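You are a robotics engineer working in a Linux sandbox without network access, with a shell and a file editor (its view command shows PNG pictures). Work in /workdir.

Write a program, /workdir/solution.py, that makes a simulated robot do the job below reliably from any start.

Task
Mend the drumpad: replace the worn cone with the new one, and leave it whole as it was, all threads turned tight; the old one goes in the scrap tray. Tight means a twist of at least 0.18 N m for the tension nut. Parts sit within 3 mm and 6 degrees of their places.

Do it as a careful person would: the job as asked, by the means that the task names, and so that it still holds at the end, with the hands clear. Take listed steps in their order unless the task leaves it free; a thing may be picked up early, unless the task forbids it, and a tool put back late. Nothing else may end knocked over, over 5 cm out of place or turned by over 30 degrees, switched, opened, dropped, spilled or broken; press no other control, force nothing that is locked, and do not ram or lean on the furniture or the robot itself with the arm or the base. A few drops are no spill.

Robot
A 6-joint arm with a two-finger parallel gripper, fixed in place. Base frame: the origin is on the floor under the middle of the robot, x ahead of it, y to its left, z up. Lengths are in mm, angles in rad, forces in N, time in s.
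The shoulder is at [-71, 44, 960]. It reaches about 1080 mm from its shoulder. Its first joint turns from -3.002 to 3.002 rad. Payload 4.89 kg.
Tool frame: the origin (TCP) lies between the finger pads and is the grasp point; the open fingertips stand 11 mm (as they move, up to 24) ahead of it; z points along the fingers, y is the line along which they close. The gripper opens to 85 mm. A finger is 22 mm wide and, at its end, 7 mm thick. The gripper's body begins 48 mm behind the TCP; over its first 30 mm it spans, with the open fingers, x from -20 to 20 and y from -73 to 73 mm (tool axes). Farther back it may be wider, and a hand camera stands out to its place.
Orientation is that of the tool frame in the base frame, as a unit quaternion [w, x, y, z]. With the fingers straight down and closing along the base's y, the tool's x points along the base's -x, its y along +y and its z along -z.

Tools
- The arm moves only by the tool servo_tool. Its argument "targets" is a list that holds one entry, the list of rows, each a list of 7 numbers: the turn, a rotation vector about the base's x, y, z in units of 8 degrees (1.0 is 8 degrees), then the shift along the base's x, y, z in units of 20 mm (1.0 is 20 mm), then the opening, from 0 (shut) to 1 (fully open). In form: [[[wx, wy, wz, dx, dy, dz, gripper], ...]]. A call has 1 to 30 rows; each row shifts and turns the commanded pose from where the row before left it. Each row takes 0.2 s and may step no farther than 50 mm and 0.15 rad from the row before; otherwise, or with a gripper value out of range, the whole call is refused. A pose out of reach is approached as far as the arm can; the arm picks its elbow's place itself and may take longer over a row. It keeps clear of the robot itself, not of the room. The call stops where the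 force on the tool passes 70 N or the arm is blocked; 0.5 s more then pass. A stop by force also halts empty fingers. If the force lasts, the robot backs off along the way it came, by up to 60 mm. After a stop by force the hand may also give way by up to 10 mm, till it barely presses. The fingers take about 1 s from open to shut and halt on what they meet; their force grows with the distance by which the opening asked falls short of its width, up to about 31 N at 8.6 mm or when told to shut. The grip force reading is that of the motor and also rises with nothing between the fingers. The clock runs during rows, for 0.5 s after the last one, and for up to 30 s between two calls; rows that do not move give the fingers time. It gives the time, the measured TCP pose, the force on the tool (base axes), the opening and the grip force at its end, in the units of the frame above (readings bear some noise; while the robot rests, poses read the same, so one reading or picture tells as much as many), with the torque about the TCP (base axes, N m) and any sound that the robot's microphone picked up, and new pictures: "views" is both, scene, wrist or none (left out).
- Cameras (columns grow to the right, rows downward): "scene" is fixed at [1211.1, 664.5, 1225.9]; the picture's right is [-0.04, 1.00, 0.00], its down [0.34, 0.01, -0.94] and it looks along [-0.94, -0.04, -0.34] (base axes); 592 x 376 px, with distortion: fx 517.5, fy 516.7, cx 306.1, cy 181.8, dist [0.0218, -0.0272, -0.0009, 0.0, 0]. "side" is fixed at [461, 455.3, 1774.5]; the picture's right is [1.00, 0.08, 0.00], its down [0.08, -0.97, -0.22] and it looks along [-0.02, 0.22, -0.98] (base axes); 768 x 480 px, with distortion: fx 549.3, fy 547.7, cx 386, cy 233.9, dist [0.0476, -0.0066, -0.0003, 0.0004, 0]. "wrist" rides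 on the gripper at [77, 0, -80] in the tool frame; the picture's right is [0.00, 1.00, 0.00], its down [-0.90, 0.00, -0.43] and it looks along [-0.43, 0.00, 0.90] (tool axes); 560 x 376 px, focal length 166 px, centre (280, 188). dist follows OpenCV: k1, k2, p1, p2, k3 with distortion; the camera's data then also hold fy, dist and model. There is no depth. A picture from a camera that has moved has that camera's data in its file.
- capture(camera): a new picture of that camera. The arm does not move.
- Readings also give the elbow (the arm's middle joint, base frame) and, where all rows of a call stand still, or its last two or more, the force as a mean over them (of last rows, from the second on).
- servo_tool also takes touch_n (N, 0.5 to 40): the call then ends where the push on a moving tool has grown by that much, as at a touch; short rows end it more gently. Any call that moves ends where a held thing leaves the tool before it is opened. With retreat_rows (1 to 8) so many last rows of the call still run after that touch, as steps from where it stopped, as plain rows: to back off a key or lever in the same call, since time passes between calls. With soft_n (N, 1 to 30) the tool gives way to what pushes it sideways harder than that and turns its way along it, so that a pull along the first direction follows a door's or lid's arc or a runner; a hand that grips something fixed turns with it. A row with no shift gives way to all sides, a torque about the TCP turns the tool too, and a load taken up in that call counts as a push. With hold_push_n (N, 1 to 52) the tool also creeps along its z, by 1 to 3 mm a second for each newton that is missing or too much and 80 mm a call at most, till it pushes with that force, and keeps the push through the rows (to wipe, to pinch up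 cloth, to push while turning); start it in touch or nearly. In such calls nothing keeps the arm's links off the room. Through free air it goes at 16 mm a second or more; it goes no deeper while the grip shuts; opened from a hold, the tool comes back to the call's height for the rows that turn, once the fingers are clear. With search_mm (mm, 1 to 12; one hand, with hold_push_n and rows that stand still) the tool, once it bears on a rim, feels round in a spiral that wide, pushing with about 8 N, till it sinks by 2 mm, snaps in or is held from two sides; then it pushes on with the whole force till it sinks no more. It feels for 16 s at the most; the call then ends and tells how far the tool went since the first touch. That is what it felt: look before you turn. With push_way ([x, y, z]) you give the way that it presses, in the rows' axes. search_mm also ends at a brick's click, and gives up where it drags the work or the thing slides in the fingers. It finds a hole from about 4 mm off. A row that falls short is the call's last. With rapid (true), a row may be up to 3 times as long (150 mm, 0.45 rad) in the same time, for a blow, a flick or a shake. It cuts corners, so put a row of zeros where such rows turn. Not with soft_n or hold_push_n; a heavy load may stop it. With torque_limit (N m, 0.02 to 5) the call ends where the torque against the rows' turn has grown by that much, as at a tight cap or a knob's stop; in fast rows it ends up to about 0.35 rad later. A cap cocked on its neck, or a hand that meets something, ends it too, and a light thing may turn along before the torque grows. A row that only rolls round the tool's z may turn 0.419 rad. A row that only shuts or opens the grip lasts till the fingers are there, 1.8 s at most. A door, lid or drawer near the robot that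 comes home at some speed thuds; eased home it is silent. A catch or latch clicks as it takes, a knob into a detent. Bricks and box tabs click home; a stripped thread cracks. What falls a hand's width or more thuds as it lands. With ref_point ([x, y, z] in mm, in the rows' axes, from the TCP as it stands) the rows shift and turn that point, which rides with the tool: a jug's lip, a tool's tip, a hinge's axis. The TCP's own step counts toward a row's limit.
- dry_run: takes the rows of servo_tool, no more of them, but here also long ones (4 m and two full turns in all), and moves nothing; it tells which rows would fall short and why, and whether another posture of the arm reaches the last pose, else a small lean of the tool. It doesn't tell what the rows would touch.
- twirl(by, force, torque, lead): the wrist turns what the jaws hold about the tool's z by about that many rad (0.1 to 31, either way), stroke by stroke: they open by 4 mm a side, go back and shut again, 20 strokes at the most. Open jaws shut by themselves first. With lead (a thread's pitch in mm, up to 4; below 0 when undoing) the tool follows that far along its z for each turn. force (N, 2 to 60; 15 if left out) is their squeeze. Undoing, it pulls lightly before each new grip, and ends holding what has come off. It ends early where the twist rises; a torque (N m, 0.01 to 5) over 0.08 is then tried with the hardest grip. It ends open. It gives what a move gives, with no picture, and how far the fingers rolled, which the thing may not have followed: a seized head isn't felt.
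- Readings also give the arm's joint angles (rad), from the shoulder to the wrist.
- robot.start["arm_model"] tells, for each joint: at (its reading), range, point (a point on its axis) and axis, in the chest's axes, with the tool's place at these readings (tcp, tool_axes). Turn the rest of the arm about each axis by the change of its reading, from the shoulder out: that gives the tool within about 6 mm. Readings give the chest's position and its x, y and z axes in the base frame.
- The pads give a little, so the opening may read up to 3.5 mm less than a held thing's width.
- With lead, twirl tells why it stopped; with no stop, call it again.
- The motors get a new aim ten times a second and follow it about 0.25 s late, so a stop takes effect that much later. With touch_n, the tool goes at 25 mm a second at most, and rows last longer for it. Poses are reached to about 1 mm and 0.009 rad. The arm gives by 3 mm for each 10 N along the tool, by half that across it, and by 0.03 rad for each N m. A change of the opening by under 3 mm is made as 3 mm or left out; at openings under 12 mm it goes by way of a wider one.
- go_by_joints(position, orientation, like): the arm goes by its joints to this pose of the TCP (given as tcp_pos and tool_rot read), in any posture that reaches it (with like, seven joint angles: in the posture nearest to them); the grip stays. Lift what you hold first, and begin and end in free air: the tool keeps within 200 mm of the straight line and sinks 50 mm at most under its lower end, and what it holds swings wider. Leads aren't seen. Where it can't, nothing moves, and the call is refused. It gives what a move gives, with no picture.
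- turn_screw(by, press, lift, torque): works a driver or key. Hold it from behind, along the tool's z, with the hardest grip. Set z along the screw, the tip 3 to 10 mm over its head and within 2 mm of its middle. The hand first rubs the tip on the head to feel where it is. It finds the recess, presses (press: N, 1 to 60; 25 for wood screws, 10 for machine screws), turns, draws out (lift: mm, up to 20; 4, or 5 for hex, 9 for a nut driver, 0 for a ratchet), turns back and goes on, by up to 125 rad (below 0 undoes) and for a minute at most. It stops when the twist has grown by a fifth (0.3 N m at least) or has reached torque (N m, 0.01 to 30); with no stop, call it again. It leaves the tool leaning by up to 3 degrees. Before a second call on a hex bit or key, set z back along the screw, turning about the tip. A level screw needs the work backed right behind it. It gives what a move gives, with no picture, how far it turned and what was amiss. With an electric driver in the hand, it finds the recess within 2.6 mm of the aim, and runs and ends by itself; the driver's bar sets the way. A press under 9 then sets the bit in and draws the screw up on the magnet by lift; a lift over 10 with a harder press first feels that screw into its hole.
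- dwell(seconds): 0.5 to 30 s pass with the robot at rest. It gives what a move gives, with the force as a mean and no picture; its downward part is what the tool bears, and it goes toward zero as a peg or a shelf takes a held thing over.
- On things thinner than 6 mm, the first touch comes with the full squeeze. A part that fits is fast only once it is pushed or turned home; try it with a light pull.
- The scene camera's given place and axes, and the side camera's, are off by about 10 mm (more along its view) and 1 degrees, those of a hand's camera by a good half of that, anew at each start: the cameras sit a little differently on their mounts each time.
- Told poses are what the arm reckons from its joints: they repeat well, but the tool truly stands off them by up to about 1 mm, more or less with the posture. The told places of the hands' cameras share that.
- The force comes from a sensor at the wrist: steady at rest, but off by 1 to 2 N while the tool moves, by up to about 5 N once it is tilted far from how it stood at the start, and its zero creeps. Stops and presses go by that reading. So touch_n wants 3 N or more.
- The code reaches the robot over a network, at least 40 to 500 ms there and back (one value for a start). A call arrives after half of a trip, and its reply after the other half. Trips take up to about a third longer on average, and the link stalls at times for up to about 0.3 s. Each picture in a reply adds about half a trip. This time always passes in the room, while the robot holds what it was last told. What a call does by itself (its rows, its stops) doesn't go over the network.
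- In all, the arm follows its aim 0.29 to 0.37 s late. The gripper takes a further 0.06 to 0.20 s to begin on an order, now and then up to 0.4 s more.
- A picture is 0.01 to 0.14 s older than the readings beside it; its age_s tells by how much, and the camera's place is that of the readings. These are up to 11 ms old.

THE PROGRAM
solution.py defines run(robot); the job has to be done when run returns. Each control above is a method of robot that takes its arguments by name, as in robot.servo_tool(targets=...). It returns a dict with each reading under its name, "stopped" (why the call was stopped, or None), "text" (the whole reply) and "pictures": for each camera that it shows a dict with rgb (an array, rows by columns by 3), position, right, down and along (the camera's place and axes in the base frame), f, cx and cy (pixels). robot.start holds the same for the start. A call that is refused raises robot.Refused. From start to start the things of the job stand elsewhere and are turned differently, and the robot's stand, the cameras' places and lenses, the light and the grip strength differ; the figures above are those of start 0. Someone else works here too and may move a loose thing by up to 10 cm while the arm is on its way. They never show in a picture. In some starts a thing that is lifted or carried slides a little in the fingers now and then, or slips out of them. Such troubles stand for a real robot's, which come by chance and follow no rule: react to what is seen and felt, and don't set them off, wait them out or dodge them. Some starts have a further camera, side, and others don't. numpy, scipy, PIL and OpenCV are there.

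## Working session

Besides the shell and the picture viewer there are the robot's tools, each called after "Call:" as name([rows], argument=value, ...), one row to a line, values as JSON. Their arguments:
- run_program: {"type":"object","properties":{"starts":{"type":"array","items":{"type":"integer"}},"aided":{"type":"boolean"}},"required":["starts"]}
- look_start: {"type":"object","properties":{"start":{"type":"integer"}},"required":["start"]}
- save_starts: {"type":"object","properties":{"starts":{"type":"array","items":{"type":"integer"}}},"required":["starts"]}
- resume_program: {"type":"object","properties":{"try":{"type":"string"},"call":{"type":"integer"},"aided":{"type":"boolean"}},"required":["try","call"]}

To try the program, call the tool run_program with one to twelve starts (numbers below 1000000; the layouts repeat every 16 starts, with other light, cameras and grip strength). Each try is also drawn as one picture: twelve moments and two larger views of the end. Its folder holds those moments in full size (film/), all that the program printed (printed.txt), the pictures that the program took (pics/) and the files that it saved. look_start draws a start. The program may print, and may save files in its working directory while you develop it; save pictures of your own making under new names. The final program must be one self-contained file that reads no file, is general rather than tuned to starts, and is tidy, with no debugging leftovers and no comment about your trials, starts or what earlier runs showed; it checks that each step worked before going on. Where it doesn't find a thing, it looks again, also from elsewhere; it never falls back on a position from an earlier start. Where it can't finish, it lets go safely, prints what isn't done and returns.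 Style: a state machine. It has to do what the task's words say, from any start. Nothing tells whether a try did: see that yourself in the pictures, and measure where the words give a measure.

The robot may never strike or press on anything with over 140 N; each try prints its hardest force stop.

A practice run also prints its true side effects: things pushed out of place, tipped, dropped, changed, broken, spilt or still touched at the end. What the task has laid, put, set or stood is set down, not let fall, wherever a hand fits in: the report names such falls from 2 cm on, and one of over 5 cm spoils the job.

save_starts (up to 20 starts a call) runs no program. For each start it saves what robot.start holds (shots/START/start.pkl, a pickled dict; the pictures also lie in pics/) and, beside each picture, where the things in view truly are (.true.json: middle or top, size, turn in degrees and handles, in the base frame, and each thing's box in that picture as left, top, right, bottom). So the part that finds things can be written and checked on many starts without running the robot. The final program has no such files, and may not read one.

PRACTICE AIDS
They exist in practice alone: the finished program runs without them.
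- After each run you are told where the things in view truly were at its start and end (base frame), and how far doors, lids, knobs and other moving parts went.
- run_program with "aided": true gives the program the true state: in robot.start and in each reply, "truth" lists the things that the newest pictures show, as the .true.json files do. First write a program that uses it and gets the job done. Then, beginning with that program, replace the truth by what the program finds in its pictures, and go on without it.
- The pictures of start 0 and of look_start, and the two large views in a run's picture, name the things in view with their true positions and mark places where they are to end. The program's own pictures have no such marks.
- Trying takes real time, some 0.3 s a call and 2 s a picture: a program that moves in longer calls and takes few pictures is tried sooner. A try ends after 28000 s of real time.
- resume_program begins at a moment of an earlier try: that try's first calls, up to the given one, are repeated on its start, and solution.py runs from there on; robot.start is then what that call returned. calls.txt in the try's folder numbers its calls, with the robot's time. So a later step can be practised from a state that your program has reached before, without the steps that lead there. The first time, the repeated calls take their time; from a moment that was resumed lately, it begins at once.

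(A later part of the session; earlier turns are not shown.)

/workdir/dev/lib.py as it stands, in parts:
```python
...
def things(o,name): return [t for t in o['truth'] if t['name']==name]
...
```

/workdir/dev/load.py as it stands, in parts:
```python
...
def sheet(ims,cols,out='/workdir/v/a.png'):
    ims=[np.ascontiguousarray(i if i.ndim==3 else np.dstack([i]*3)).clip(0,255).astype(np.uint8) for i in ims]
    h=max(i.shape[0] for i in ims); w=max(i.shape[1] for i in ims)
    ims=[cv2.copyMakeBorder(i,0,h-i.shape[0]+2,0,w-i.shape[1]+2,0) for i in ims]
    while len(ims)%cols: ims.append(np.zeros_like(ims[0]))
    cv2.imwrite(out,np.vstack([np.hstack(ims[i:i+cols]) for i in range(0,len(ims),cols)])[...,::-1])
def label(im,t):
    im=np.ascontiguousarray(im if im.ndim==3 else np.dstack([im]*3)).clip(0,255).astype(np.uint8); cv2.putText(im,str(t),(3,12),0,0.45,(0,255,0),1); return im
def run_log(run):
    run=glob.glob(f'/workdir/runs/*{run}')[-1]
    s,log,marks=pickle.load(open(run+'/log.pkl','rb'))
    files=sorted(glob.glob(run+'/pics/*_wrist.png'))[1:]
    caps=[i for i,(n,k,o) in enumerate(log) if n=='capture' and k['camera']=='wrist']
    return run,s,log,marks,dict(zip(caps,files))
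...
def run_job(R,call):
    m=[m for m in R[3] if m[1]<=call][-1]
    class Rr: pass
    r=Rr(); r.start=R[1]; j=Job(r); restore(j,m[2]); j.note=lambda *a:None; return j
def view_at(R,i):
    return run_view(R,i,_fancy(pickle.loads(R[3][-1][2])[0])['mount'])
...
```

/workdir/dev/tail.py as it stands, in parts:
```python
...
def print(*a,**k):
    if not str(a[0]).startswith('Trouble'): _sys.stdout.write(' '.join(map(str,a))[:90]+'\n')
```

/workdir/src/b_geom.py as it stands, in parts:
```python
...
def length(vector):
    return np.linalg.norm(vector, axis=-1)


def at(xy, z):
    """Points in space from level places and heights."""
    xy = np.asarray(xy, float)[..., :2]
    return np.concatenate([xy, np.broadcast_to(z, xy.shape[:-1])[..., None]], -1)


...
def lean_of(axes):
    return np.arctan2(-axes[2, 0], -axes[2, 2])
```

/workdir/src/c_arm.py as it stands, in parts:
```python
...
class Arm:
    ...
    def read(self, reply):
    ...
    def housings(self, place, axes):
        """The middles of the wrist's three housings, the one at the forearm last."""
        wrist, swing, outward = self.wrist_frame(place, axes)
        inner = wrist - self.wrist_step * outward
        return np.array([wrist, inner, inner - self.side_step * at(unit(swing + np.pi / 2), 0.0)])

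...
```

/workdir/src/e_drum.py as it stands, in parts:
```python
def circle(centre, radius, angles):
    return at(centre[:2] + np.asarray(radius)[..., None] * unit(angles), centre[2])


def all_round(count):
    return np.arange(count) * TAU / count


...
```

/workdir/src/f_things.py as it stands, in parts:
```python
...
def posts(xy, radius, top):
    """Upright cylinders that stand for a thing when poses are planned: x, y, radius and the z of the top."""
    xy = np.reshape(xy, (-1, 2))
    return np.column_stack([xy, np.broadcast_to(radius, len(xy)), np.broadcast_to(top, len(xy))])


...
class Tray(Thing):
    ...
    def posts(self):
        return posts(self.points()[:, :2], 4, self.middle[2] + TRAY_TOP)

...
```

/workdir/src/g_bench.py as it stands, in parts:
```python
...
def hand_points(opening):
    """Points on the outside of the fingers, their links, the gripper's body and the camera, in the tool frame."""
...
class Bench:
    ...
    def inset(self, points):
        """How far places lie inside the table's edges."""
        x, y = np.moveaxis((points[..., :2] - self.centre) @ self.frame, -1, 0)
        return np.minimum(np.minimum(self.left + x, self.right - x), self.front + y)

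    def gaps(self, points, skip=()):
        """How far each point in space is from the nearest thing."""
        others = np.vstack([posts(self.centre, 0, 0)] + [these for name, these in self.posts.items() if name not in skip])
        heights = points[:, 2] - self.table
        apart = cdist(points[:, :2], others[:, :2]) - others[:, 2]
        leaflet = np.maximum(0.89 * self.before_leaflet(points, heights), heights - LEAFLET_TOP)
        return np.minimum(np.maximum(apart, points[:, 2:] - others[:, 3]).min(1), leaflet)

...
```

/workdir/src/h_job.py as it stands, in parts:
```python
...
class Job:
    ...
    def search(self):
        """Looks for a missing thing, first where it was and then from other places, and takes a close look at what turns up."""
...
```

```bash
cd /workdir && sed -n 351,700p src/h_*.py; cat dev/load.py dev/n.py dev/calls.py
```

```text
        if ("head", "park_head") in self.errands:
            self.head_aside = self.head_aside or self.plan_head()
            cost += 100 * (length(places - self.head_aside.middle[:2]) < 150)
        for tilt in [tilt for tilt in piece.LET_GO_TILTS if tilt < piece.tilt - 0.3] + [piece.resting_tilt()]:
            if self.over_table(*self.hand_for(piece.resting(bench.point(bench.centre), tilt)), piece.OPENING) > 8:
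                for xy in places[np.argsort(cost)][:300:2]:
                    for load in self.ways_to_put(bench.point(xy), tilt, 8)[:6]:
                        at_rest = load.resting(bench.point(xy), load.resting_tilt(), load.way)
                        if not load.resting_tilt() or any(grip[0] > 9 for grip in self.grips(at_rest)):
                            return load, at_rest
        raise Trouble("the table has no room for the %s" % piece.name)

    def put_aside(self):
        load, at_rest = self.spot_aside()
        self.note("aside", load.name, (load.middle[:2] - self.bench.centre) @ self.bench.frame, load.tilt, lean_of(self.hand_for(load)[1]))
        self.carry(load, 28.0)
        self.set_down(load, 16.0, 8.0)
        self.release(at_rest, load.OPENING, 45.0)
        seen = self.confirm(at_rest, [self.view()], 8)
        if seen:
            self.bench.put(seen)
        else:
            self.lose(at_rest)
        return "choose" if at_rest.resting_tilt() else self.done()

    def scrap_cone(self):
        tray = self.bench.things["tray"]
        load = self.upright_at(tray.middle + UP * TRAY_FLOOR)
        self.carry(load, 60.0)
        if not self.confirm(tray, [self.view()], 5) and self.just_found != "tray":
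            return self.lose(tray)
        self.just_found = None
        if self.set_down(load, 34.0, 8.0) > 16:
            raise Trouble("something is in the cone's way")
        self.release(load, load.OPENING, 55.0)
        return self.done() if self.confirm(load, [self.view()], 8) else self.lose(load)

    def seat_cone(self):
        arm, bench = self.arm, self.bench
        load = self.upright_at(bench.point(bench.centre, CUP_FLOOR), ("cup",))
        self.carry(load, 40.0)
        for offset in ((0, 0), *(2.0 * unit(load.way + all_round(4)[[0, 2, 1, 3]]))):
            if self.set_down(load.posed(load.middle + at(offset, 0.0), load.axes), 18.0, 6.0) < 6:
                break
            arm.move(arm.aim + UP * 8)
        else:
            raise Trouble("the cone does not go into its cup")
        self.release(load, load.OPENING, 42.0)
        tip = load.point(2 * load.half)
        arm.opening = 0.0
        self.travel(tip + UP * 45, attitude(arm.heading_for(tip, arm.wrist)))
        high_by = self.feel_top(tip, 12.0) - tip[2]
        self.note("cone top", high_by)
        if abs(high_by) > 2.5:
            raise Trouble("the cone does not sit in its cup")
        return self.done()

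    # ------------------------------------------------------------ nuts on their studs

    def turning_pose(self, name, lean, wrist):
        place = self.bench.point(self.bench.studs[name], TURNING_HEIGHT)
        return place, leaning(self.arm.heading_for(place, wrist), lean)

    def stroke(self, name, leans=(0.0, 0.14, 0.2, 0.28, 0.36)):
        """The lean and the range of the last joint with which a nut is turned fastest."""
        wrists, plans = np.arange(-20, 21) * 0.1425, []
        for lean in leans:
            poses = [self.turning_pose(name, lean, wrist) for wrist in wrists]
            fine = [self.arm.reaches(*pose, 16) and self.room(*pose, TURNING_OPENING, (name, "head", "shell")) > 9 for pose in poses]
            for (run,) in ndimage.find_objects(ndimage.label(fine)[0]):
                low, high = wrists[run][[0, -1]]
                plans.append(((high - low) / (3 + (high - low) * (2.8 if lean else 1.0)) - 0.1 * abs(lean), lean, low, high))
        if not plans or max(plans)[0] < 0.1:
            raise Trouble("the hand can't turn at the %s" % name)
        return max(plans)[1:]

    def reach_nut(self, name, lean, wrist):
        """Puts the open fingers round a nut, with the last joint at an angle."""
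        arm = self.arm
        place, axes = self.turning_pose(name, lean, wrist)
        if length(arm.place - place) < 8 and abs(lean_of(arm.axes) - lean) < 0.04:
            arm.roll(wrist - arm.wrist, place[2] - arm.aim[2], first=[arm.grip_row(TURNING_OPENING)])
            if arm.stopped:
                raise Trouble("the hand can't turn back")
            arm.trust_reading()
            if length((arm.place - place) * (1, 1, 0.4)) > 0.6 or length(split(arm.axes)[1] - split(axes)[1]) > 0.012:
                arm.settle(place, axes)
        else:
            arm.grip(max(arm.width, TURNING_OPENING))
            arm.opening = TURNING_OPENING
            self.travel(arm.within_reach(place + UP * 30, axes, 2.0), axes)
            self.lower(place, axes, 20.0 + self.turns[name] * PITCH)

    def twist_nut(self, name, wrist, torque_limit):
        """Grips a nut and turns it along its thread until the last joint is at an angle; says whether it went all the way."""
        arm, start = self.arm, self.arm.wrist
        first = [arm.grip_row(0.0)] + [arm.row(-UP * 0.8)] * int(wrist > start)
        ran = arm.roll(wrist - start, (start - wrist) / TAU * PITCH, first=first, torque_limit=torque_limit)
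        if abs(arm.width - 2 * NUT_RADIUS) > 3:
            raise Trouble("the grip on the %s reads %.1f mm" % (name, arm.width))
        self.turns[name] += (start - arm.wrist) / TAU
        return ran

    def undo_nut(self):
        arm, name = self.arm, self.errands[0][0]
        lean, low, high = self.stroke(name)
        self.note("stroke", name, lean, low, high)
        while self.turns[name] * PITCH < 2.2 * THREAD_LENGTH:
            self.reach_nut(name, lean, high)
            if not self.twist_nut(name, low, 1.0):
                raise Trouble("the %s does not turn" % name)
            z = arm.place[2]
            if self.turns[name] * PITCH > THREAD_LENGTH - 0.1 and not arm.feel(z + 6, 6.0, 1.2):
                self.hold(self.bench.on_stud(name, THREAD_LENGTH + arm.place[2] - z))
                arm.feel(z + 16, 12.0, 2.5)
                self.check_grip()
                return "put_aside"
        raise Trouble("the %s does not come off" % name)

    def start_nut(self):
        arm, name = self.arm, self.held.name
        lean = round(lean_of(self.hand_for(self.held)[1]), 2)
        lean, low, high = self.stroke(name, (lean if abs(lean) > 0.05 else 0.0,))
        axes = self.turning_pose(name, lean, low)[1]
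        load = self.bench.on_stud(name, THREAD_LENGTH)
        load = load.posed(load.middle, axes @ self.grasp[1])
        self.carry(load, 24.0)
        self.note("in hand", self.confirm(self.load_at(arm.place, arm.axes), [self.view()], 6) is not None)
        if self.set_down(load, 16.0, 5.0) > 4:
            arm.send([arm.row()] * 5, hold_push_n=8, search_mm=4, push_way=(-UP).tolist())
            self.note("searched", arm.place - self.hand_for(load)[0])
            self.check_grip()
            if arm.place[2] - self.hand_for(load)[0][2] > 4:
                raise Trouble("the %s does not find its stud" % name)
        self.held, self.turns[name] = None, THREAD_LENGTH / PITCH
        self.bench.put(load)
        self.twist_nut(name, min(arm.wrist + 1.3, high), 0.1)
        return "drive_nut"

    def drive_nut(self):
        name = self.errands[0][0]
        lean, low, high = self.stroke(name)
        while self.turns[name] > -2.5:
            self.reach_nut(name, lean, low)
            if not self.twist_nut(name, high, 0.1):
                self.note("seated", self.turns[name], self.arm.twist)
                if self.turns[name] < 1:
                    return "tighten_nut"
                print("The %s binds before its seat and comes off again." % name)
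                self.errands.insert(0, (name, "put_aside"))
                return "choose"
        raise Trouble("the %s does not reach its seat" % name)

    def tighten_nut(self):
        arm, name = self.arm, self.errands[0][0]
        lean, low, high = self.stroke(name)
        self.reach_nut(name, lean, np.clip(arm.wrist - 0.3, low, max(low, high - 1.2)))
        arm.rest()
        idle, start = arm.twist, arm.wrist
        arm.grip(0.0)
        while abs(arm.twist - idle) < TIGHT:
            if arm.wrist > min(start + 1.2, high):
                self.turns[name] -= (arm.wrist - start) / TAU
                return "drive_nut"
            if not arm.roll(np.clip((TIGHT + 0.03 - abs(arm.twist - idle)) / 1.3, 0.04, 0.14), pace=0.07):
                raise Trouble("the hand is stopped at the %s" % name)
            self.note("twist", arm.wrist, arm.twist - idle)
        self.turns[name] = 0.0
        self.release(self.bench.on_stud(name, 0.0), TURNING_OPENING, 22.0)
        return self.done()

    # ------------------------------------------------------------ the hoop and the head

    def pinch_room(self, head, pinch, skip=()):
        place, axes = head.pinch_pose(pinch)
        if abs(self.arm.wrist_for(place, axes)) > 2.7 or not self.arm.reaches(place, axes, self.bench.table + TRAVEL_HEIGHT - place[2]):
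            return -np.inf
        return self.room(place, axes, PINCH_OPENING, ("head", *self.turns, *skip))

    def best_pinch(self, head):
        """The place on the hoop at which the hand has room both where the head is and on the drum."""
        def merit(pinch):
            spare = self.arm.reach_left(*self.bench.whole_head.pinch_pose(pinch))
            return min(self.pinch_room(head, pinch), self.pinch_room(self.bench.whole_head, pinch), 8) + spare / 100

        pinch = max(product(range(3), (-1, 1)), key=merit)
        if merit(pinch) < 0:
            raise Trouble("the hand has no room at the hoop")
        return pinch

    def plan_head(self):
        """The pose in which the head is laid aside: at a free place, or else at one that small pieces can be cleared from."""
        bench = self.bench
        pinch = self.pinch if self.held and self.held.name == "head" else self.best_pinch(bench.things["head"])
        for skip in (("head",), ("head", "new cone", *NUTS)):
            places, gaps = bench.spots(HOOP_RADIUS, 50, skip)
            cost = length(places - bench.centre) / 15 - np.minimum(gaps, 25) - np.minimum(bench.inset(places), 105) / 4
            for xy, change in product(places[np.argsort(cost)], sorted(np.arange(-12, 12) * TAU / 24, key=abs)):
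                head = Head("head", bench.point(xy, MESH_HEIGHT - HEAD_FOOT), bench.back + change)
                if self.pinch_room(head, pinch, skip) > 12 and bench.gaps(head.ears(), skip).min() > 22:
                    return head
        raise Trouble("the table has no room for the head")

    def make_room(self):
        self.head_aside = self.plan_head()
        in_way = [name for name, thing in self.bench.things.items() if isinstance(thing, Piece) and self.head_aside.covers(thing)]
        self.note("head aside", (self.head_aside.middle[:2] - self.bench.centre) @ self.bench.frame, str(in_way))
        self.errands[:0] = [(name, "put_aside") for name in in_way]
        return "choose" if in_way else "take_head"

    def see_held_head(self):
        """Measures how hoop and head hang in the hand."""
        arm, views = self.arm, [self.view()]
        load, pads = self.load_at(arm.place, arm.axes), arm.place + arm.axes[:, 2] * 18
        sags = [turn(arm.axes @ (x, y, 0.0)) for x in np.arange(-6, 7) * 0.03 for y in (-0.1, -0.05, 0.0, 0.05, 0.1)]
        rough = max((load.posed(pads + sag @ (load.middle - pads), sag @ load.axes) for sag in sags), key=lambda head: head.match(views)[0])
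        seen, support = rough.fitted(views, [4, 4, 4, 0.06, 0.06, 0.02], 0.08)
        self.note("held head", seen.middle - load.middle, turn_between(load.axes, rough.axes), turn_between(load.axes, seen.axes), support, seen.match(views))
        if support < seen.CLEAR:
            raise Trouble("the head is not clearly seen in the hand")
        self.hold(seen)

    def take_head(self):
        arm, head = self.arm, self.bench.things["head"]
        self.pinch = self.best_pinch(head)
        place, axes = head.pinch_pose(self.pinch)
        arm.opening = PINCH_OPENING
        self.travel(place + UP * 24, axes)
        views = [self.view()]
        seen, support = head.adjusted(views, 8, 1.0)[0].fitted(views, [4, 4, 0.3, 0.003, 0.003, 0.1], 0.15)
        self.note("head seen", seen.middle - head.middle, seen.way - head.way, support, seen.match(views))
        if support < head.CLEAR:
            return self.lose(head)
        place, axes = seen.pinch_pose(self.pinch)
        self.lower(place, axes, 16.0)
        arm.grip(0.0)
        if not 7.8 < arm.width < 12.5:
            raise Trouble("the grip on the hoop and the head reads %.1f mm" % arm.width)
        self.hold(seen)
        if arm.feel(place[2] + 36, 14.0, 3.0):
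            raise Trouble("the hoop sticks")
        self.check_grip()
        self.see_held_head()
        arm.move(*self.hand_for(Head("head", seen.middle + UP * 42, seen.way)), step=6.0)
        self.see_held_head()
        return self.errands[0][1]

    def park_head(self):
        load = self.plan_head()
        self.carry(load, 30.0)
        if self.set_down(load, 22.0, 14.0) > 14:
            raise Trouble("something is in the head's way")
        self.release(load, PINCH_OPENING, 30.0)
        views = [self.view()]
        seen, support = load.adjusted(views, 12, 1.0)[0].fitted(views, [4, 4, 0.3, 0.003, 0.003, 0.1], 0.15)
        self.note("head seen", seen.middle - load.middle, seen.way - load.way, support, seen.match(views))
        if support < seen.CLEAR:
            self.lose(load)
        else:
            self.bench.put(seen)
        return self.done()

    def fit_head(self):
        arm, seat = self.arm, self.bench.whole_head
        for swivel in (0.0, 0.011, -0.011, 0.0, 0.022, -0.022):
            self.carry(seat, 42.0)
            self.see_held_head()
            ear = seat.ears()[self.pinch[0]]
            if self.set_down(Head("head", ear + turn(UP * swivel) @ (seat.middle - ear), seat.way + swivel), 27.0, 6.0) < 3:
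                break
        else:
            raise Trouble("the hoop does not go on")
        self.release(seat, PINCH_OPENING, 30.0)
        seen, support = seat.fitted([self.look_from(seat.middle, TRAVEL_HEIGHT, arm.wrist)], [4, 4, 4, 0.05, 0.05, 0.02], 0.08)
        self.note("head seated", seen.middle - seat.middle, turn_between(seat.axes, seen.axes), support)
        if support < seat.CLEAR:
            return self.lose(seat)
        if length(seen.middle - seat.middle) > 3.5 or length(turn_between(seat.axes, seen.axes)) > 0.045:
            self.bench.put(seen)
            return "take_head"
        return self.done()

    # ------------------------------------------------------------ trouble and the end

    def free_hand(self):
        """Opens the fingers unless they carry something, and backs off upward."""
        arm = self.arm
        arm.rest()
        if not (self.held and arm.holds()):
            arm.grip(max(arm.width + 14, arm.opening))
        arm.feel(arm.place[2] + 28, 15.0, 4.0)

    def recover(self):
        arm, held = self.arm, self.held
        if held and arm.holds() and self.errands[0][1] in ("put_aside", "park_head"):
            self.bench.shun(self.load_at(arm.place, arm.axes).middle)
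        self.free_hand()
        if self.bench is None:
            return "find_drum"
        if held and arm.holds():
            errand = held.name, "park_head" if held.name == "head" else "put_aside"
            self.errands[:0] = [errand] * (self.errands[0] != errand)
        elif held:
            self.lose(self.load_at(arm.place, arm.axes))
            self.held = None
        elif not self.missing and self.errands and self.errands[0][0] in self.bench.things:
            self.lose(self.bench.things[self.errands[0][0]])
        return "choose"

    def give_up(self):
        """Sets down what the hand holds on whatever is under it, and backs off."""
        if self.held and self.arm.holds():
            self.arm.feel(self.bench.table + 15, 4.0, 3.0)
        self.held = None
        self.free_hand()

    def withdraw(self):
        self.look_from(self.bench.beside(-60, -80), SAFE_HEIGHT, 0.0)
        print("The drumpad is mended.")

    def note(self, *what):
        print(*what)

    def work(self, state="find_drum"):
        troubles = 0
        for _ in range(MOST_STEPS):
            try:
                state = getattr(self, state)()
            except (Trouble, ValueError, self.robot.Refused) as trouble:
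                print("Trouble in %s: %s." % (state, trouble))
                state, troubles = "recover", troubles + 1
            if state is None:
                return
            if troubles > MOST_TROUBLES:
                break
        print("Not done:", "; ".join("%s (%s)" % (delivery.replace("_", " "), name) for name, delivery in self.errands))
        with suppress(Trouble, self.robot.Refused):
            self.give_up()


def run(robot):
    Job(robot).work()
import glob,pickle,json,numpy as np,cv2,time
np.set_printoptions(suppress=True,precision=2,linewidth=200)
for f in sorted(glob.glob('/workdir/src/*.py')): exec(compile(open(f).read(),f,'exec'))
def true_drum(truth):
    h=[t for t in truth if t['name']=='mesh head']
    if not h: return None
    c=np.array(h[0]['centre'][:2]); y=np.radians(h[0]['yaw'])
    return c,y
def start_truth(i):
    out=[]
    for f in glob.glob(f'/workdir/shots/{i}/pics/*.true.json'): out+=json.load(open(f))['things']
    return out
def pic_of(path):
    j=json.load(open(path.replace('.png','.json'))); 
    d={k:(np.array(v) if isinstance(v,list) else v) for k,v in j.items()}
    d['rgb']=cv2.imread(path)[...,::-1].copy(); return d
def sheet(ims,cols,out='/workdir/v/a.png'):
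    ims=[np.ascontiguousarray(i if i.ndim==3 else np.dstack([i]*3)).clip(0,255).astype(np.uint8) for i in ims]
    h=max(i.shape[0] for i in ims); w=max(i.shape[1] for i in ims)
    ims=[cv2.copyMakeBorder(i,0,h-i.shape[0]+2,0,w-i.shape[1]+2,0) for i in ims]
    while len(ims)%cols: ims.append(np.zeros_like(ims[0]))
    cv2.imwrite(out,np.vstack([np.hstack(ims[i:i+cols]) for i in range(0,len(ims),cols)])[...,::-1])
def label(im,t):
    im=np.ascontiguousarray(im if im.ndim==3 else np.dstack([im]*3)).clip(0,255).astype(np.uint8); cv2.putText(im,str(t),(3,12),0,0.45,(0,255,0),1); return im
def run_log(run):
    run=glob.glob(f'/workdir/runs/*{run}')[-1]
    s,log,marks=pickle.load(open(run+'/log.pkl','rb'))
    files=sorted(glob.glob(run+'/pics/*_wrist.png'))[1:]
    caps=[i for i,(n,k,o) in enumerate(log) if n=='capture' and k['camera']=='wrist']
    return run,s,log,marks,dict(zip(caps,files))
def run_view(R,i,mount=None):
    run,s,log,marks,files=R
    w=[o['width'] for n,k,o in log[:i] if 'width' in o][-1]
    if mount is None: mount=pickle.loads(marks[-1][2])[0]['mount']
    p=dict(log[i][2]['pictures']['wrist'],rgb=cv2.imread(files[i])[...,::-1].copy())
    return View(p,mount,w)
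def run_bench(R,n=-1):
    b=Bench.__new__(Bench); b.__dict__.update(pickle.loads(R[3][n][2])[1]); return b
def zoom(view,centre,curves=(),half=40,k=5):
    c=view.pixels(np.asarray(centre,float)); o=np.round(c-half).astype(int)
    M=np.array([[k,0,-o[0]*k+k/2-.5],[0,k,-o[1]*k+k/2-.5]],float)
    im=cv2.warpAffine(view.rgb,M,(2*half*k,2*half*k),flags=cv2.INTER_CUBIC).clip(0,255).astype(np.uint8)
    for pts,col in curves:
        for q in (view.pixels(pts)-o)*k+k/2-.5: cv2.circle(im,tuple(np.round(q).astype(int)),1,col,-1)
    return im
exec(open('/workdir/dev/tail.py').read().split('RESUME=None')[0].replace('np.set_printoptions','dict'))
def run_job(R,call):
    m=[m for m in R[3] if m[1]<=call][-1]
    class Rr: pass
    r=Rr(); r.start=R[1]; j=Job(r); restore(j,m[2]); j.note=lambda *a:None; return j
def view_at(R,i):
    return run_view(R,i,_fancy(pickle.loads(R[3][-1][2])[0])['mount'])
def truth_at(R,i,name):
    return [t for t in R[2][i][2]['truth'] if name in t['name'] and 'centre' in t]
import sys,glob,re
# n.py RUNGLOB REGEX [max] [from-regex]
for run in sorted(glob.glob(f'/workdir/runs/*{sys.argv[1]}')):
    L=open(run+'/notes.txt').read().split('\n')
    if len(sys.argv)>4:
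        k=[i for i,l in enumerate(L) if re.search(sys.argv[4],l)]; L=L[k[0]:] if k else []
    L=[re.sub(r' +',' ',re.sub(r'^ *\d+ ','',l)).replace('[ ','[').replace(' ]',']').replace("Trouble(","")[:170] for l in L if re.search(sys.argv[2],l)]
    L=[re.sub(r'(\d\d\.\d)\d+',r'\1',l) for l in L]
    print('==',run[-11:]); 
    if L: print('\n'.join(L[:int(sys.argv[3]) if len(sys.argv)>3 else 999]))
import pickle,sys,glob,numpy as np
run=glob.glob(f'/workdir/runs/*{sys.argv[1]}')[-1]
s,log,m=pickle.load(open(run+'/log.pkl','rb'))
a,b=int(sys.argv[2]),int(sys.argv[3])
for i in range(a,min(b,len(log))):
    n,k,o=log[i]
    if 'clock' not in o: print(i+1,n); continue
    r=np.array(k.get('targets',[[[0]*7]])[0]); 
    print(i+1,n[:5],len(r),'d',np.round(r[:,3:6].sum(0)*20,1).tolist(),'w',np.round(r[:,:3].sum(0)*np.radians(8),2).tolist(),'g%.0f'%(r[-1,6]*85),*[f'{a}={b}' for a,b in k.items() if a!='targets'],'|',o['clock'],o['tcp_pos'],'F',o['wrist_force'],'T',o['wrist_torque'][2],'w',o['width'],o['finger_force'],'q6 %.2f'%o['joint angles'][-1],(o['stopped'] or '')[:60],o.get('sound') or '')
if len(sys.argv)>4: print(log[int(sys.argv[4])-1][2]['text'], log[int(sys.argv[4])-1][2].keys())
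```

```bash
cd /workdir && ls runs | tail -15; python dev/calls.py 017*91 292 305; echo; python dev/calls.py 017*86 110 122; python dev/n.py '017*91' 'grip|!!|TRUTH|DROP|close' 40
```

```text
015_start62
016_start74
016_start79
017_start80
017_start81
017_start82
017_start83
017_start84
017_start85
017_start86
017_start87
017_start88
017_start89
017_start91
017_start93
293 servo 1 d [-0.2, -0.2, 0.0] w [0.0, 0.0, 0.0] g0 | 579.4 [344.5, 521.1, 784.2] F [0.7, 2.1, 2.3] T 0.19 w 14.0 34.1 q6 1.53  
294 servo 20 d [0.0, 0.0, -24.0] w [0.0, 0.0, 0.0] g0 touch_n=3.5 | 583.4 [344.0, 520.6, 767.9] F [1.1, 2.6, 3.1] T 0.26 w 14.0 33.6 q6 1.53 stopped in row 16: the force on the tool changed by as much  
295 servo 1 d [0.0, 0.0, 0.0] w [0.0, 0.0, 0.0] g46 | 585.1 [344.0, 520.6, 767.9] F [0.7, 2.2, 2.7] T 0.21 w 46.0 0.0 q6 1.53  
296 servo 3 d [0.0, 0.0, 45.0] w [-0.0, 0.0, 0.0] g46 | 586.5 [344.0, 520.3, 813.0] F [0.9, 1.9, 2.5] T 0.21 w 46.0 0.1 q6 1.53  
297 capture
298 servo 30 d [-13.6, 26.2, 77.8] w [-0.6, -1.18, 2.07] g46 | 593.7 [331.7, 545.0, 890.4] F [-0.2, -0.6, 0.3] T 0.0 w 46.0 0.0 q6 -0.29  
299 servo 14 d [-4.9, 9.4, -93.4] w [-0.52, 0.09, 0.75] g46 | 597.4 [327.1, 554.1, 797.5] F [0.0, -0.7, -0.8] T 0.04 w 46.0 0.1 q6 -0.90  
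300 servo 1 d [-1.4, 1.8, -0.1] w [0.0, 0.0, -0.0] g46 | 598.5 [325.6, 556.1, 797.5] F [-0.1, -1.5, -0.4] T 0.06 w 46.0 0.0 q6 -0.90  
301 capture
302 servo 1 d [-0.8, 1.2, -0.1] w [0.0, -0.0, -0.0] g46 | 599.9 [324.7, 557.7, 796.6] F [0.2, -0.8, -0.8] T 0.02 w 46.0 0.0 q6 -0.90  
303 servo 7 d [0.0, 0.0, -28.4] w [0.0, 0.0, 0.0] g46 touch_n=6.0 | 601.9 [324.8, 557.9, 779.1] F [-0.5, -1.6, 0.0] T 0.09 w 46.0 0.0 q6 -0.90 stopped in row 6: the force on the tool changed by as much a 
304 servo 2 d [0.0, 0.0, 0.0] w [0.0, 0.0, 0.0] g46 | 603.2 [324.8, 558.0, 779.3] F [-0.2, -0.7, -0.8] T 0.03 w 46.0 0.0 q6 -0.90  
305 servo 1 d [0.0, 0.0, 0.0] w [0.0, 0.0, 0.0] g60 | 604.6 [324.8, 558.0, 779.3] F [-0.2, -1.1, -0.6] T 0.05 w 60.0 0.0 q6 -0.90  

111 servo 9 d [58.1, -25.8, 14.8] w [0.0, -0.0, -0.17] g24 | 174.7 [394.3, 569.7, 798.1] F [1.3, 0.5, 0.7] T 0.04 w 27.2 12.2 q6 -1.80  
112 servo 1 d [0.0, 0.2, -12.2] w [-0.0, -0.0, -0.0] g24 | 175.6 [394.5, 570.0, 785.1] F [0.6, -0.1, 0.4] T 0.02 w 27.2 12.1 q6 -1.80  
113 servo 20 d [0.0, 0.0, -23.8] w [0.0, 0.0, 0.0] g24 touch_n=3.5 | 179.4 [394.4, 570.0, 769.7] F [0.9, 0.1, 0.7] T 0.05 w 27.2 12.3 q6 -1.80 stopped in row 16: the force on the tool changed by as much  
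114 servo 1 d [0.0, 0.0, 0.0] w [0.0, 0.0, 0.0] g50 | 180.8 [394.4, 570.0, 769.7] F [1.0, 0.3, 0.6] T 0.05 w 50.4 0.1 q6 -1.80  
115 servo 3 d [0.0, 0.0, 45.0] w [-0.0, -0.0, 0.0] g50 | 182.1 [394.3, 570.1, 815.0] F [1.4, 0.5, -0.6] T 0.04 w 50.4 0.1 q6 -1.80  
116 capture
117 servo 17 d [-7.9, 6.3, -7.4] w [-0.53, -0.73, -0.0] g50 | 186.4 [387.0, 576.5, 806.7] F [-0.4, -0.8, -0.9] T 0.01 w 50.4 0.1 q6 -1.43  
118 capture
119 servo 1 d [-1.0, 0.4, 0.3] w [0.0, 0.0, 0.0] g50 | 187.6 [385.6, 577.2, 807.9] F [-0.3, -1.2, -1.2] T 0.02 w 50.4 0.1 q6 -1.43  
120 servo 9 d [0.0, 0.0, -37.5] w [0.0, 0.0, 0.0] g50 touch_n=6.0 | 190.2 [385.7, 577.1, 776.7] F [-0.7, -1.3, -0.6] T 0.06 w 50.4 0.0 q6 -1.43 stopped in row 9: the force on the tool changed by as much a 
121 servo 2 d [0.0, 0.0, 0.0] w [0.0, 0.0, 0.0] g50 | 191.3 [385.7, 577.1, 776.9] F [-0.4, -1.5, -0.2] T 0.06 w 50.4 0.0 q6 -1.43  
122 servo 1 d [0.0, 0.0, 0.0] w [0.0, 0.0, 0.0] g64 | 192.7 [385.7, 577.1, 776.9] F [-0.4, -1.4, -1.3] T 0.06 w 64.4 0.0 q6 -1.43  
== 017_start91
#20 grip new cone 9.94 0.22 0.0
#35 grip new cone 13.9 -0.0 0.0
#54 grip new cone 13.9 -0.0 0.0
#59 !! take_piece 'the grip on the new cone reads 24.4 mm')
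#72 close [153.2 698.7 758.7] 0.0 0.0 0.666
#72 TRUTH [([153.0, 698.0, 758.0], 0, -17.0)] [-113.3 85.6]
#72 grip new cone 13.9 -0.0 0.0
#84 grip new cone 13.9 -0.0 0.0
#102 grip new cone 13.9 -0.0 0.0
#108 DROP [162.6 -117.3] 57.1
#122 close [484.7 708.0 754.7] 2.15 -1.501 0.647
#122 TRUTH [([485.0, 708.0, 754.0], 125, -6.0)] [128.1 -141.6]
#122 grip new cone 13.9 -0.95 2.15
#147 close [472.7 705.2 758.7] 0.0 0.0 0.658
#147 TRUTH [([473.0, 705.0, 758.0], 0, -171.0)] [117.6 -135.1]
#147 grip new cone 13.9 -0.0 0.0
#164 grip new cone 13.9 -0.0 0.0
#173 DROP [-164.4 66.5] 44.6
#187 close [126.9 663.5 758.7] 0.0 0.0 0.655
#187 TRUTH [([127.0, 663.0, 758.0], 0, -54.0)] [-156.8 79.2]
#187 grip new cone 13.9 -0.0 0.0
#225 grip second nut 13.9 -0.0 0.0
#232 DROP [140.3 -128.2] 55.1
#246 close [483.9 727.7 758.2] 0.0 0.0 0.316
#246 TRUTH [([484.0, 727.0, 757.0], 0, 32.0)] [141.5 -127.1]
#246 grip second nut 13.9 -0.0 0.0
#259 grip second nut 13.9 -0.0 0.0
#267 DROP [41.6 27.8] 103.2
#281 close [291.9 701.7 817.8] 3.142 0.0 0.338
#281 TRUTH [] [-12.8 -10.1]
#281 grip second nut 13.9 0.7 3.142
#297 grip second nut 6.831 -0.62 1.33
#303 !! take_piece 'the fingers met something on their way down')
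#316 close [292.4 717.0 817.8] 3.142 0.0 0.23
#316 TRUTH [([335.0, 539.0, 753.0], 90, -150.0)] [-1.769 0.35]
#316 grip second nut 13.9 0.7 3.142
#327 !! take_piece 'the grip on the second nut reads 0.0 mm')
#340 close [292.4 717.0 817.8] 3.142 0.0 0.229
#340 TRUTH [([335.0, 539.0, 753.0], 90, -150.0)] [-1.769 0.35]
#340 grip second nut 13.9 0.7 3.142
```

```bash
cd /workdir && cat > /tmp/a.py <<'E'
exec(open('/workdir/dev/load.py').read())
ims=[]
for run,idx in (('017*91',(296,300)),('017*86',(115,117))):
    R=run_log(run)
    for i in idx:
        v=view_at(R,i); ims.append(label(v.rgb,f'{run} {i}'))
    j=run_job(R,idx[1]+2)
    o=R[2][idx[1]+2][2]; print(o['text'][:600]); print(o['joint angles'],o['elbow'])
    j.arm.read(o); print('housings',j.arm.housings(j.arm.place,j.arm.axes), 'inset',j.bench.inset(j.arm.housings(j.arm.place,j.arm.axes)), j.bench.table, 'lean',lean_of(j.arm.axes),'way',j.arm.axes[:,2], 'front',j.bench.front)
    hp=j.arm.place+hand_points(46)@j.arm.axes.T
    k=np.argmin(hp[:,2]); print('lowest',hp[k],hand_points(46)[k]); g=j.bench.gaps(hp); print('gap',g.min(),hand_points(46)[np.argmin(g)])
    print([(t['name'],t.get('centre'),t.get('tilt'),t.get('yaw')) for t in R[2][idx[1]][2]['truth']])
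    print({n:(t.middle,t.tilt,t.way) for n,t in j.bench.things.items()})
sheet(ims,2)
E
python /tmp/a.py
```

```text
clock: 601.9
tcp_pos: [324.8, 557.9, 779.1]
tool_rot: [0.153, 0.826, -0.474, 0.265]
wrist_force: [-0.5, -1.6, 0.0]
wrist_torque: [0.07, -0.09, 0.09]
width: 46.0
finger_force: 0.0
joint angles: [1.101, 0.78, 0.0, 1.482, 1.888, 2.08, -0.901]
elbow: [189.0, 270.1, 1262.0]
joints allow a turn about the tool's z of: [3.84, -2.094]
chest position: [-0.0, 0.0, 959.9]
chest axes: [[1.0, 0.0, 0.0], [0.0, 1.0, 0.0], [0.0, 0.0, 1.0]]
stopped in row 6: the force on the tool changed by as much as was asked; the commanded pose now lies on the row's line, as far along as the tool got
[1.101, 0.78, 0.0, 1.482, 1.888, 2.08, -0.901] [189.0, 270.1, 1262.0]
housings [[ 254.01  679.78  975.79]
 [ 211.91  596.65 1012.15]
 [ 331.47  536.11 1012.15]] inset [201.08 150.21  44.61] 740.6999973224282 lean -0.6217805025939273 way [ 0.29 -0.5  -0.81] front 200.0
lowest [352.12 570.53 756.18] [-11.   -30.    20.26]
gap 8.337152747828991 [-34.64 -20.   -62.  ]
[('new cone', [125.0, 668.0, 758.0], 0, -49.0), ('mesh head', [294.0, 717.0, 800.0], 0, 45.0), ('drum hoop', [286.0, 725.0, 806.0], 0, 45.0), ('tension nut', [223.0, 788.0, 817.0], 0, 45.0), ('tension nut', [335.0, 539.0, 753.0], 90, -150.0), ('tension nut', [391.0, 743.0, 817.0], 0, 45.0), ('scrap tray', None, None, -146.0), ('scrap tray', [182.0, 571.0, 755.0], 0, -146.0), ('leaflet', [58.0, 836.0, 873.0], 0, 46.0)]
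{'head': (array([293.96, 718.04, 800.3 ]), np.float64(0.0), np.float64(-3.9292017208430012)), 'worn cone': (array([293.96, 718.04, 779.7 ]), np.float64(0.0), np.float64(0.0)), 'first nut': (array([223.41, 788.91, 818.2 ]), np.float64(0.0), np.float64(0.0)), 'third nut': (array([390.61, 743.71, 818.2 ]), np.float64(0.0), np.float64(0.0)), 'tray': (array([182.46, 573.04, 740.7 ]), np.float64(1.4901161193847656e-08), np.float64(0.589048622548086)), 'new cone': (array([125.46, 668.54, 758.7 ]), np.float64(0.0), np.float64(-3.7699111843077517)), 'second nut': (array([334.46, 540.54, 751.77]), np.float64(1.33), np.float64(-4.188790204786391))}
clock: 190.2
tcp_pos: [385.7, 577.1, 776.7]
tool_rot: [0.089, 0.909, -0.296, 0.28]
wrist_force: [-0.7, -1.3, -0.6]
wrist_torque: [0.07, -0.12, 0.06]
width: 50.4
finger_force: 0.0
joint angles: [1.059, 0.784, 0.0, 1.571, 2.279, 2.162, -1.431]
elbow: [201.1, 265.0, 1260.9]
joints allow a turn about the tool's z of: [4.363, -1.571]
chest position: [-0.1, 0.0, 960.0]
chest axes: [[1.0, 0.0, 0.0], [0.0, 1.0, 0.0], [0.0, 0.0, 1.0]]
stopped in row 9: the force on the tool changed by as much as was asked; the commanded pose now lies on the row's line, as far along as the tool got
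[1.059, 0.784, 0.0, 1.571, 2.279, 2.162, -1.431] [201.1, 265.0, 1260.9]
housings [[275.26 656.37 976.97]
 [226.37 569.44 984.42]
 [343.2  503.73 984.42]] inset [169.59 141.35  13.65] 740.4000015063782 lean -0.5963303277422132 way [ 0.46 -0.33 -0.83] front 200.0
lowest [369.96 551.57 753.64] [-11.    30.    20.26]
gap 4.324999238237119 [ 0.   23.   20.26]
[('new cone', [384.0, 577.0, 754.0], 125, 83.0), ('mesh head', [294.0, 717.0, 800.0], 0, 45.0), ('drum hoop', [286.0, 725.0, 806.0], 0, 45.0), ('tension nut', [223.0, 788.0, 817.0], 0, 45.0), ('tension nut', [268.0, 620.0, 817.0], 0, 45.0), ('tension nut', [391.0, 743.0, 817.0], 0, 45.0), ('scrap tray', None, None, -53.0), ('scrap tray', [263.0, 534.0, 755.0], 0, -53.0), ('leaflet', [111.0, 882.0, 873.0], 0, 42.0)]
{'head': (array([293.75, 717.91, 800.  ]), np.float64(1.4901161193847656e-08), np.float64(-3.9264629168288465)), 'worn cone': (array([293.75, 717.91, 779.4 ]), np.float64(0.0), np.float64(0.0)), 'first nut': (array([223.  , 788.58, 817.9 ]), np.float64(0.0), np.float64(0.0)), 'second nut': (array([267.92, 621.3 , 817.9 ]), np.float64(0.0), np.float64(0.0)), 'third nut': (array([390.33, 743.84, 817.9 ]), np.float64(0.0), np.float64(0.0)), 'tray': (array([263.75, 535.41, 740.4 ]), np.float64(0.0), np.float64(0.6344984694978737)), 'new cone': (array([384.25, 577.91, 754.5 ]), np.float64(2.1500000000000004), np.float64(-3.7699111843077517))}
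```

View /workdir/v/a.png

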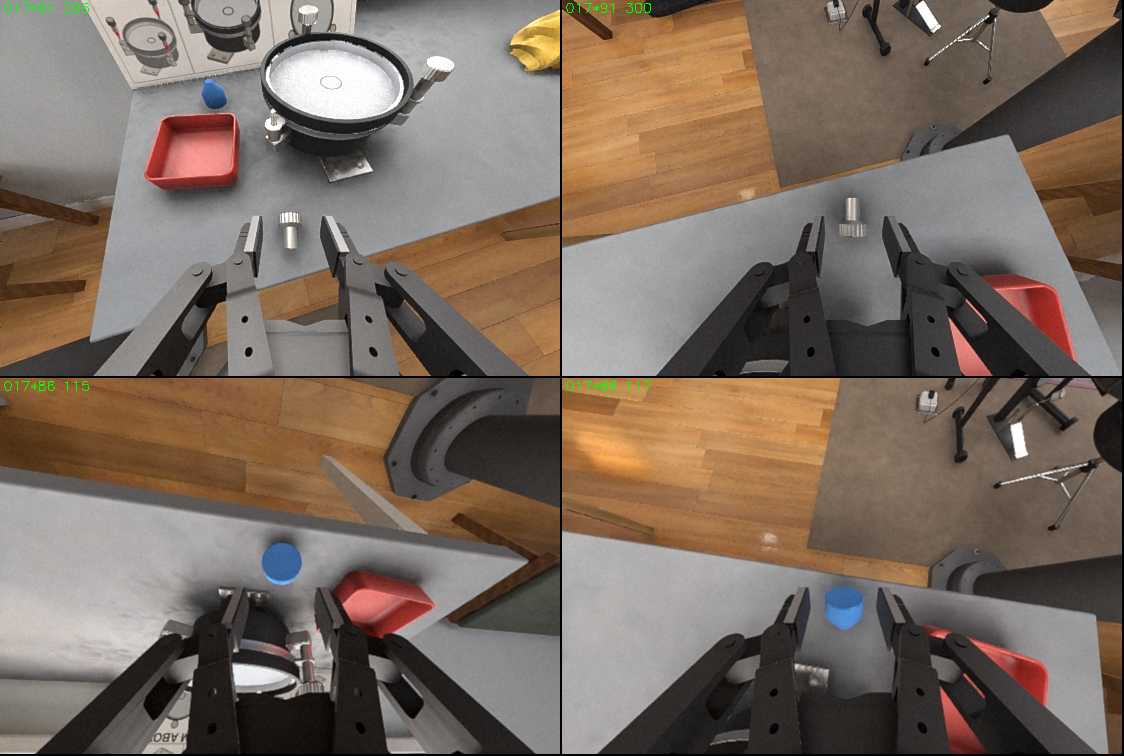

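```bash
cd /workdir && cat > /tmp/a.py <<'E'
exec(open('/workdir/dev/load.py').read())
import re
for run in sorted(glob.glob('/workdir/runs/017*')):
    R=run_log(run[-11:])
    for l in open(run+'/notes.txt'):
        m=re.search(r'#(\d+) !! (\w+) .*(met something|ended early|in the cone)',l)
        if not m: continue
        c=int(m.group(1)); j=run_job(R,c-1); o=R[2][c-1][2]; j.arm.read(o); a=j.arm
        print(run[-7:],l.strip()[:100],'lean %.2f'%lean_of(a.axes),'w',a.width,'z',a.place[2]-j.bench.table, R[2][c-1][1].get('touch_n'), (o['stopped'] or '')[:30])
        hp=hand_points(a.width)
        for name,p in j.bench.posts.items():
            pts=np.vstack([circle(at(q[:2],q[3]),q[2],all_round(16)) for q in p])
            loc=(pts-a.place)@a.axes
            d=cdist(loc,hp).min(1); k=np.argmin(d)
            far=loc[loc[:,2]<-48]
            s=''
            if len(far): kk=np.argmin(length(far[:,:2])); s='far %s r %.0f'%(far[kk],length(far[kk,:2]))
            if d[k]<30: print('    ',name,loc[k],'d %.1f'%d[k],s)
E
python /tmp/a.py | cut -c1-190 | head -70
```

```text
start80 271 #152 !! take_piece Trouble('the fingers met something on their way down') lean 0.00 w 50.1 z 48.70000223586612 6.0 stopped in row 6: the force on
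     shell [ 33.39  65.6  -27.19] d 16.4 
     head [ -0.53  58.56 -27.19] d 7.3 
     second nut [ 23.7   71.53 -46.17] d 4.4 
     tray [16.04 31.79 18.75] d 5.1 
     new cone [-10.83  18.73  19.45] d 6.3 
start80 336 #182 !! take_piece Trouble('the fingers met something on their way down') lean 0.00 w 50.1 z 50.50000223586619 6.0 stopped in row 6: the force on
     shell [ 18.6  -62.91  -8.24] d 17.8 
     head [ 18.69 -52.67 -25.29] d 6.9 
     second nut [-30.24 -64.9  -33.19] d 11.6 
     tray [-22.57 -28.92  20.65] d 11.6 
     new cone [ 1.37 18.88 21.13] d 6.5 
start80 399 #214 !! take_piece Trouble('the fingers met something on their way down') lean 0.00 w 50.1 z 47.90000223586617 6.0 stopped in row 6: the force on
     shell [ 32.9   66.32 -27.97] d 15.9 
     head [ -0.96  59.   -27.9 ] d 6.6 
     second nut [ 23.12  72.2  -46.92] d 3.4 
     tray [15.94 32.3  17.96] d 5.2 
     new cone [-10.94  19.24  18.71] d 5.9 
start80 506 #268 !! take_piece Trouble('the fingers met something on their way down') lean 0.00 w 49.6 z 47.100002235866214 6.0 stopped in row 7: the force on
     shell [ 34.3   66.29 -28.68] d 16.9 
     head [  0.4   59.19 -28.67] d 5.7 
     second nut [ 24.6   72.23 -47.64] d 4.7 
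     tray [16.89 30.81 17.2 ] d 6.5 
     new cone [-9.92 19.47 17.89] d 5.7 
start80 687 #365 !! take_piece Trouble('the fingers met something on their way down') lean 0.00 w 50.4 z 50.20000223586612 6.0 stopped in row 6: the force on
     shell [ 34.07  64.03 -25.79] d 17.1 
     head [-20.5   52.97 -25.67] d 7.4 
     second nut [ 25.36  59.51 -33.77] d 5.4 
     tray [16.3  28.87 20.2 ] d 5.3 
     new cone [-10.76  18.09  20.96] d 7.3 
start81 105 #61 !! take_piece Trouble('a move ended early: stopped in row 2: the held thing left the tool; t lean -0.00 w 29.0 z 40.4000000291237 None stopped in row 2: the held thi
     first nut [ 40.97 -80.97 -43.6 ] d 22.9 far [ 46.93 -72.26 -54.6 ] r 86
     new cone [10.54 14.79 23.4 ] d 1.2 
start84 199 #115 !! take_piece Trouble('the fingers met something on their way down') lean 0.00 w 49.6 z 50.29999985325571 6.0 stopped in row 5: the force on
     tray [-24.19 -43.25  20.15] d 17.5 
     new cone [ 3.53 19.19 33.39] d 15.2 
start84 234 #134 !! take_piece Trouble('the fingers met something on their way down') lean -0.00 w 50.4 z 50.19999985325569 6.0 stopped in row 5: the force on
     second nut [-34.81 -97.22 -45.21] d 28.5 
     tray [-28.23 -44.46  19.97] d 21.1 
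     new cone [  0.49 -18.8   33.15] d 15.0 
start84 269 #153 !! take_piece Trouble('the fingers met something on their way down') lean 0.00 w 50.4 z 50.29999985325571 6.0 stopped in row 5: the force on
     second nut [-35.53 -96.62 -44.91] d 28.4 
     tray [-28.66 -43.83  20.22] d 21.2 
     new cone [-1.47 18.97 33.35] d 15.2 
start84 304 #172 !! take_piece Trouble('the fingers met something on their way down') lean -0.00 w 50.4 z 50.29999985325571 6.0 stopped in row 5: the force on
     second nut [-35.39 -97.01 -44.9 ] d 28.7 
     tray [-28.43 -44.17  20.18] d 21.1 
     new cone [  0.28 -18.5   33.28] d 15.3 
start84 334 #187 !! take_piece Trouble('the fingers met something on their way down') lean 0.00 w 50.4 z 50.29999985325571 6.0 stopped in row 5: the force on
     second nut [-34.69 -96.59 -44.91] d 28.0 
     tray [-27.81 -43.8   20.22] d 20.4 
     new cone [-0.61 18.65 33.35] d 15.3 
start84 366 #203 !! take_piece Trouble('the fingers met something on their way down') lean 0.00 w 50.4 z 50.499999853255645 6.0 stopped in row 5: the force on
     second nut [-34.72 -96.66 -44.71] d 28.1 
     tray [-27.74 -43.89  20.42] d 20.4 
     new cone [-0.44 18.87 33.55] d 15.4 
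start84 399 #220 !! take_piece Trouble('the fingers met something on their way down') lean -0.00 w 50.4 z 50.399999853255736 6.0 stopped in row 5: the force on
     second nut [-34.44 -96.86 -44.8 ] d 28.1 
     tray [-27.81 -43.98  20.28] d 20.5 
     new cone [-0.49 18.67 33.42] d 15.3 
start84 429 #235 !! take_piece Trouble('the fingers met something on their way down') lean 0.00 w 50.4 z 50.399999853255736 6.0 stopped in row 5: the force on
     second nut [-34.84 -97.16 -44.81] d 28.5 
     tray [-28.06 -44.36  20.32] d 21.0 
     new cone [  0.85 -18.82  33.35] d 15.2 
start84 459 #250 !! take_piece Trouble('the fingers met something on their way down') lean -0.00 w 50.4 z 50.399999853255736 6.0 stopped in row 5: the force on
     second nut [-35.28 -97.02 -44.59] d 28.7 
     tray [-28.47 -44.03  20.38] d 21.1 
     new cone [  0.17 -18.58  33.41] d 15.4 
start84 489 #265 !! take_piece Trouble('the fingers met something on their way down') lean 0.00 w 50.4 z 50.399999853255736 6.0 stopped in row 5: the force on
     second nut [-34.06 -96.36 -44.61] d 27.5 Exception ignored on flushing sys.stdout:
BrokenPipeError: [Errno 32] Broken pipe
```

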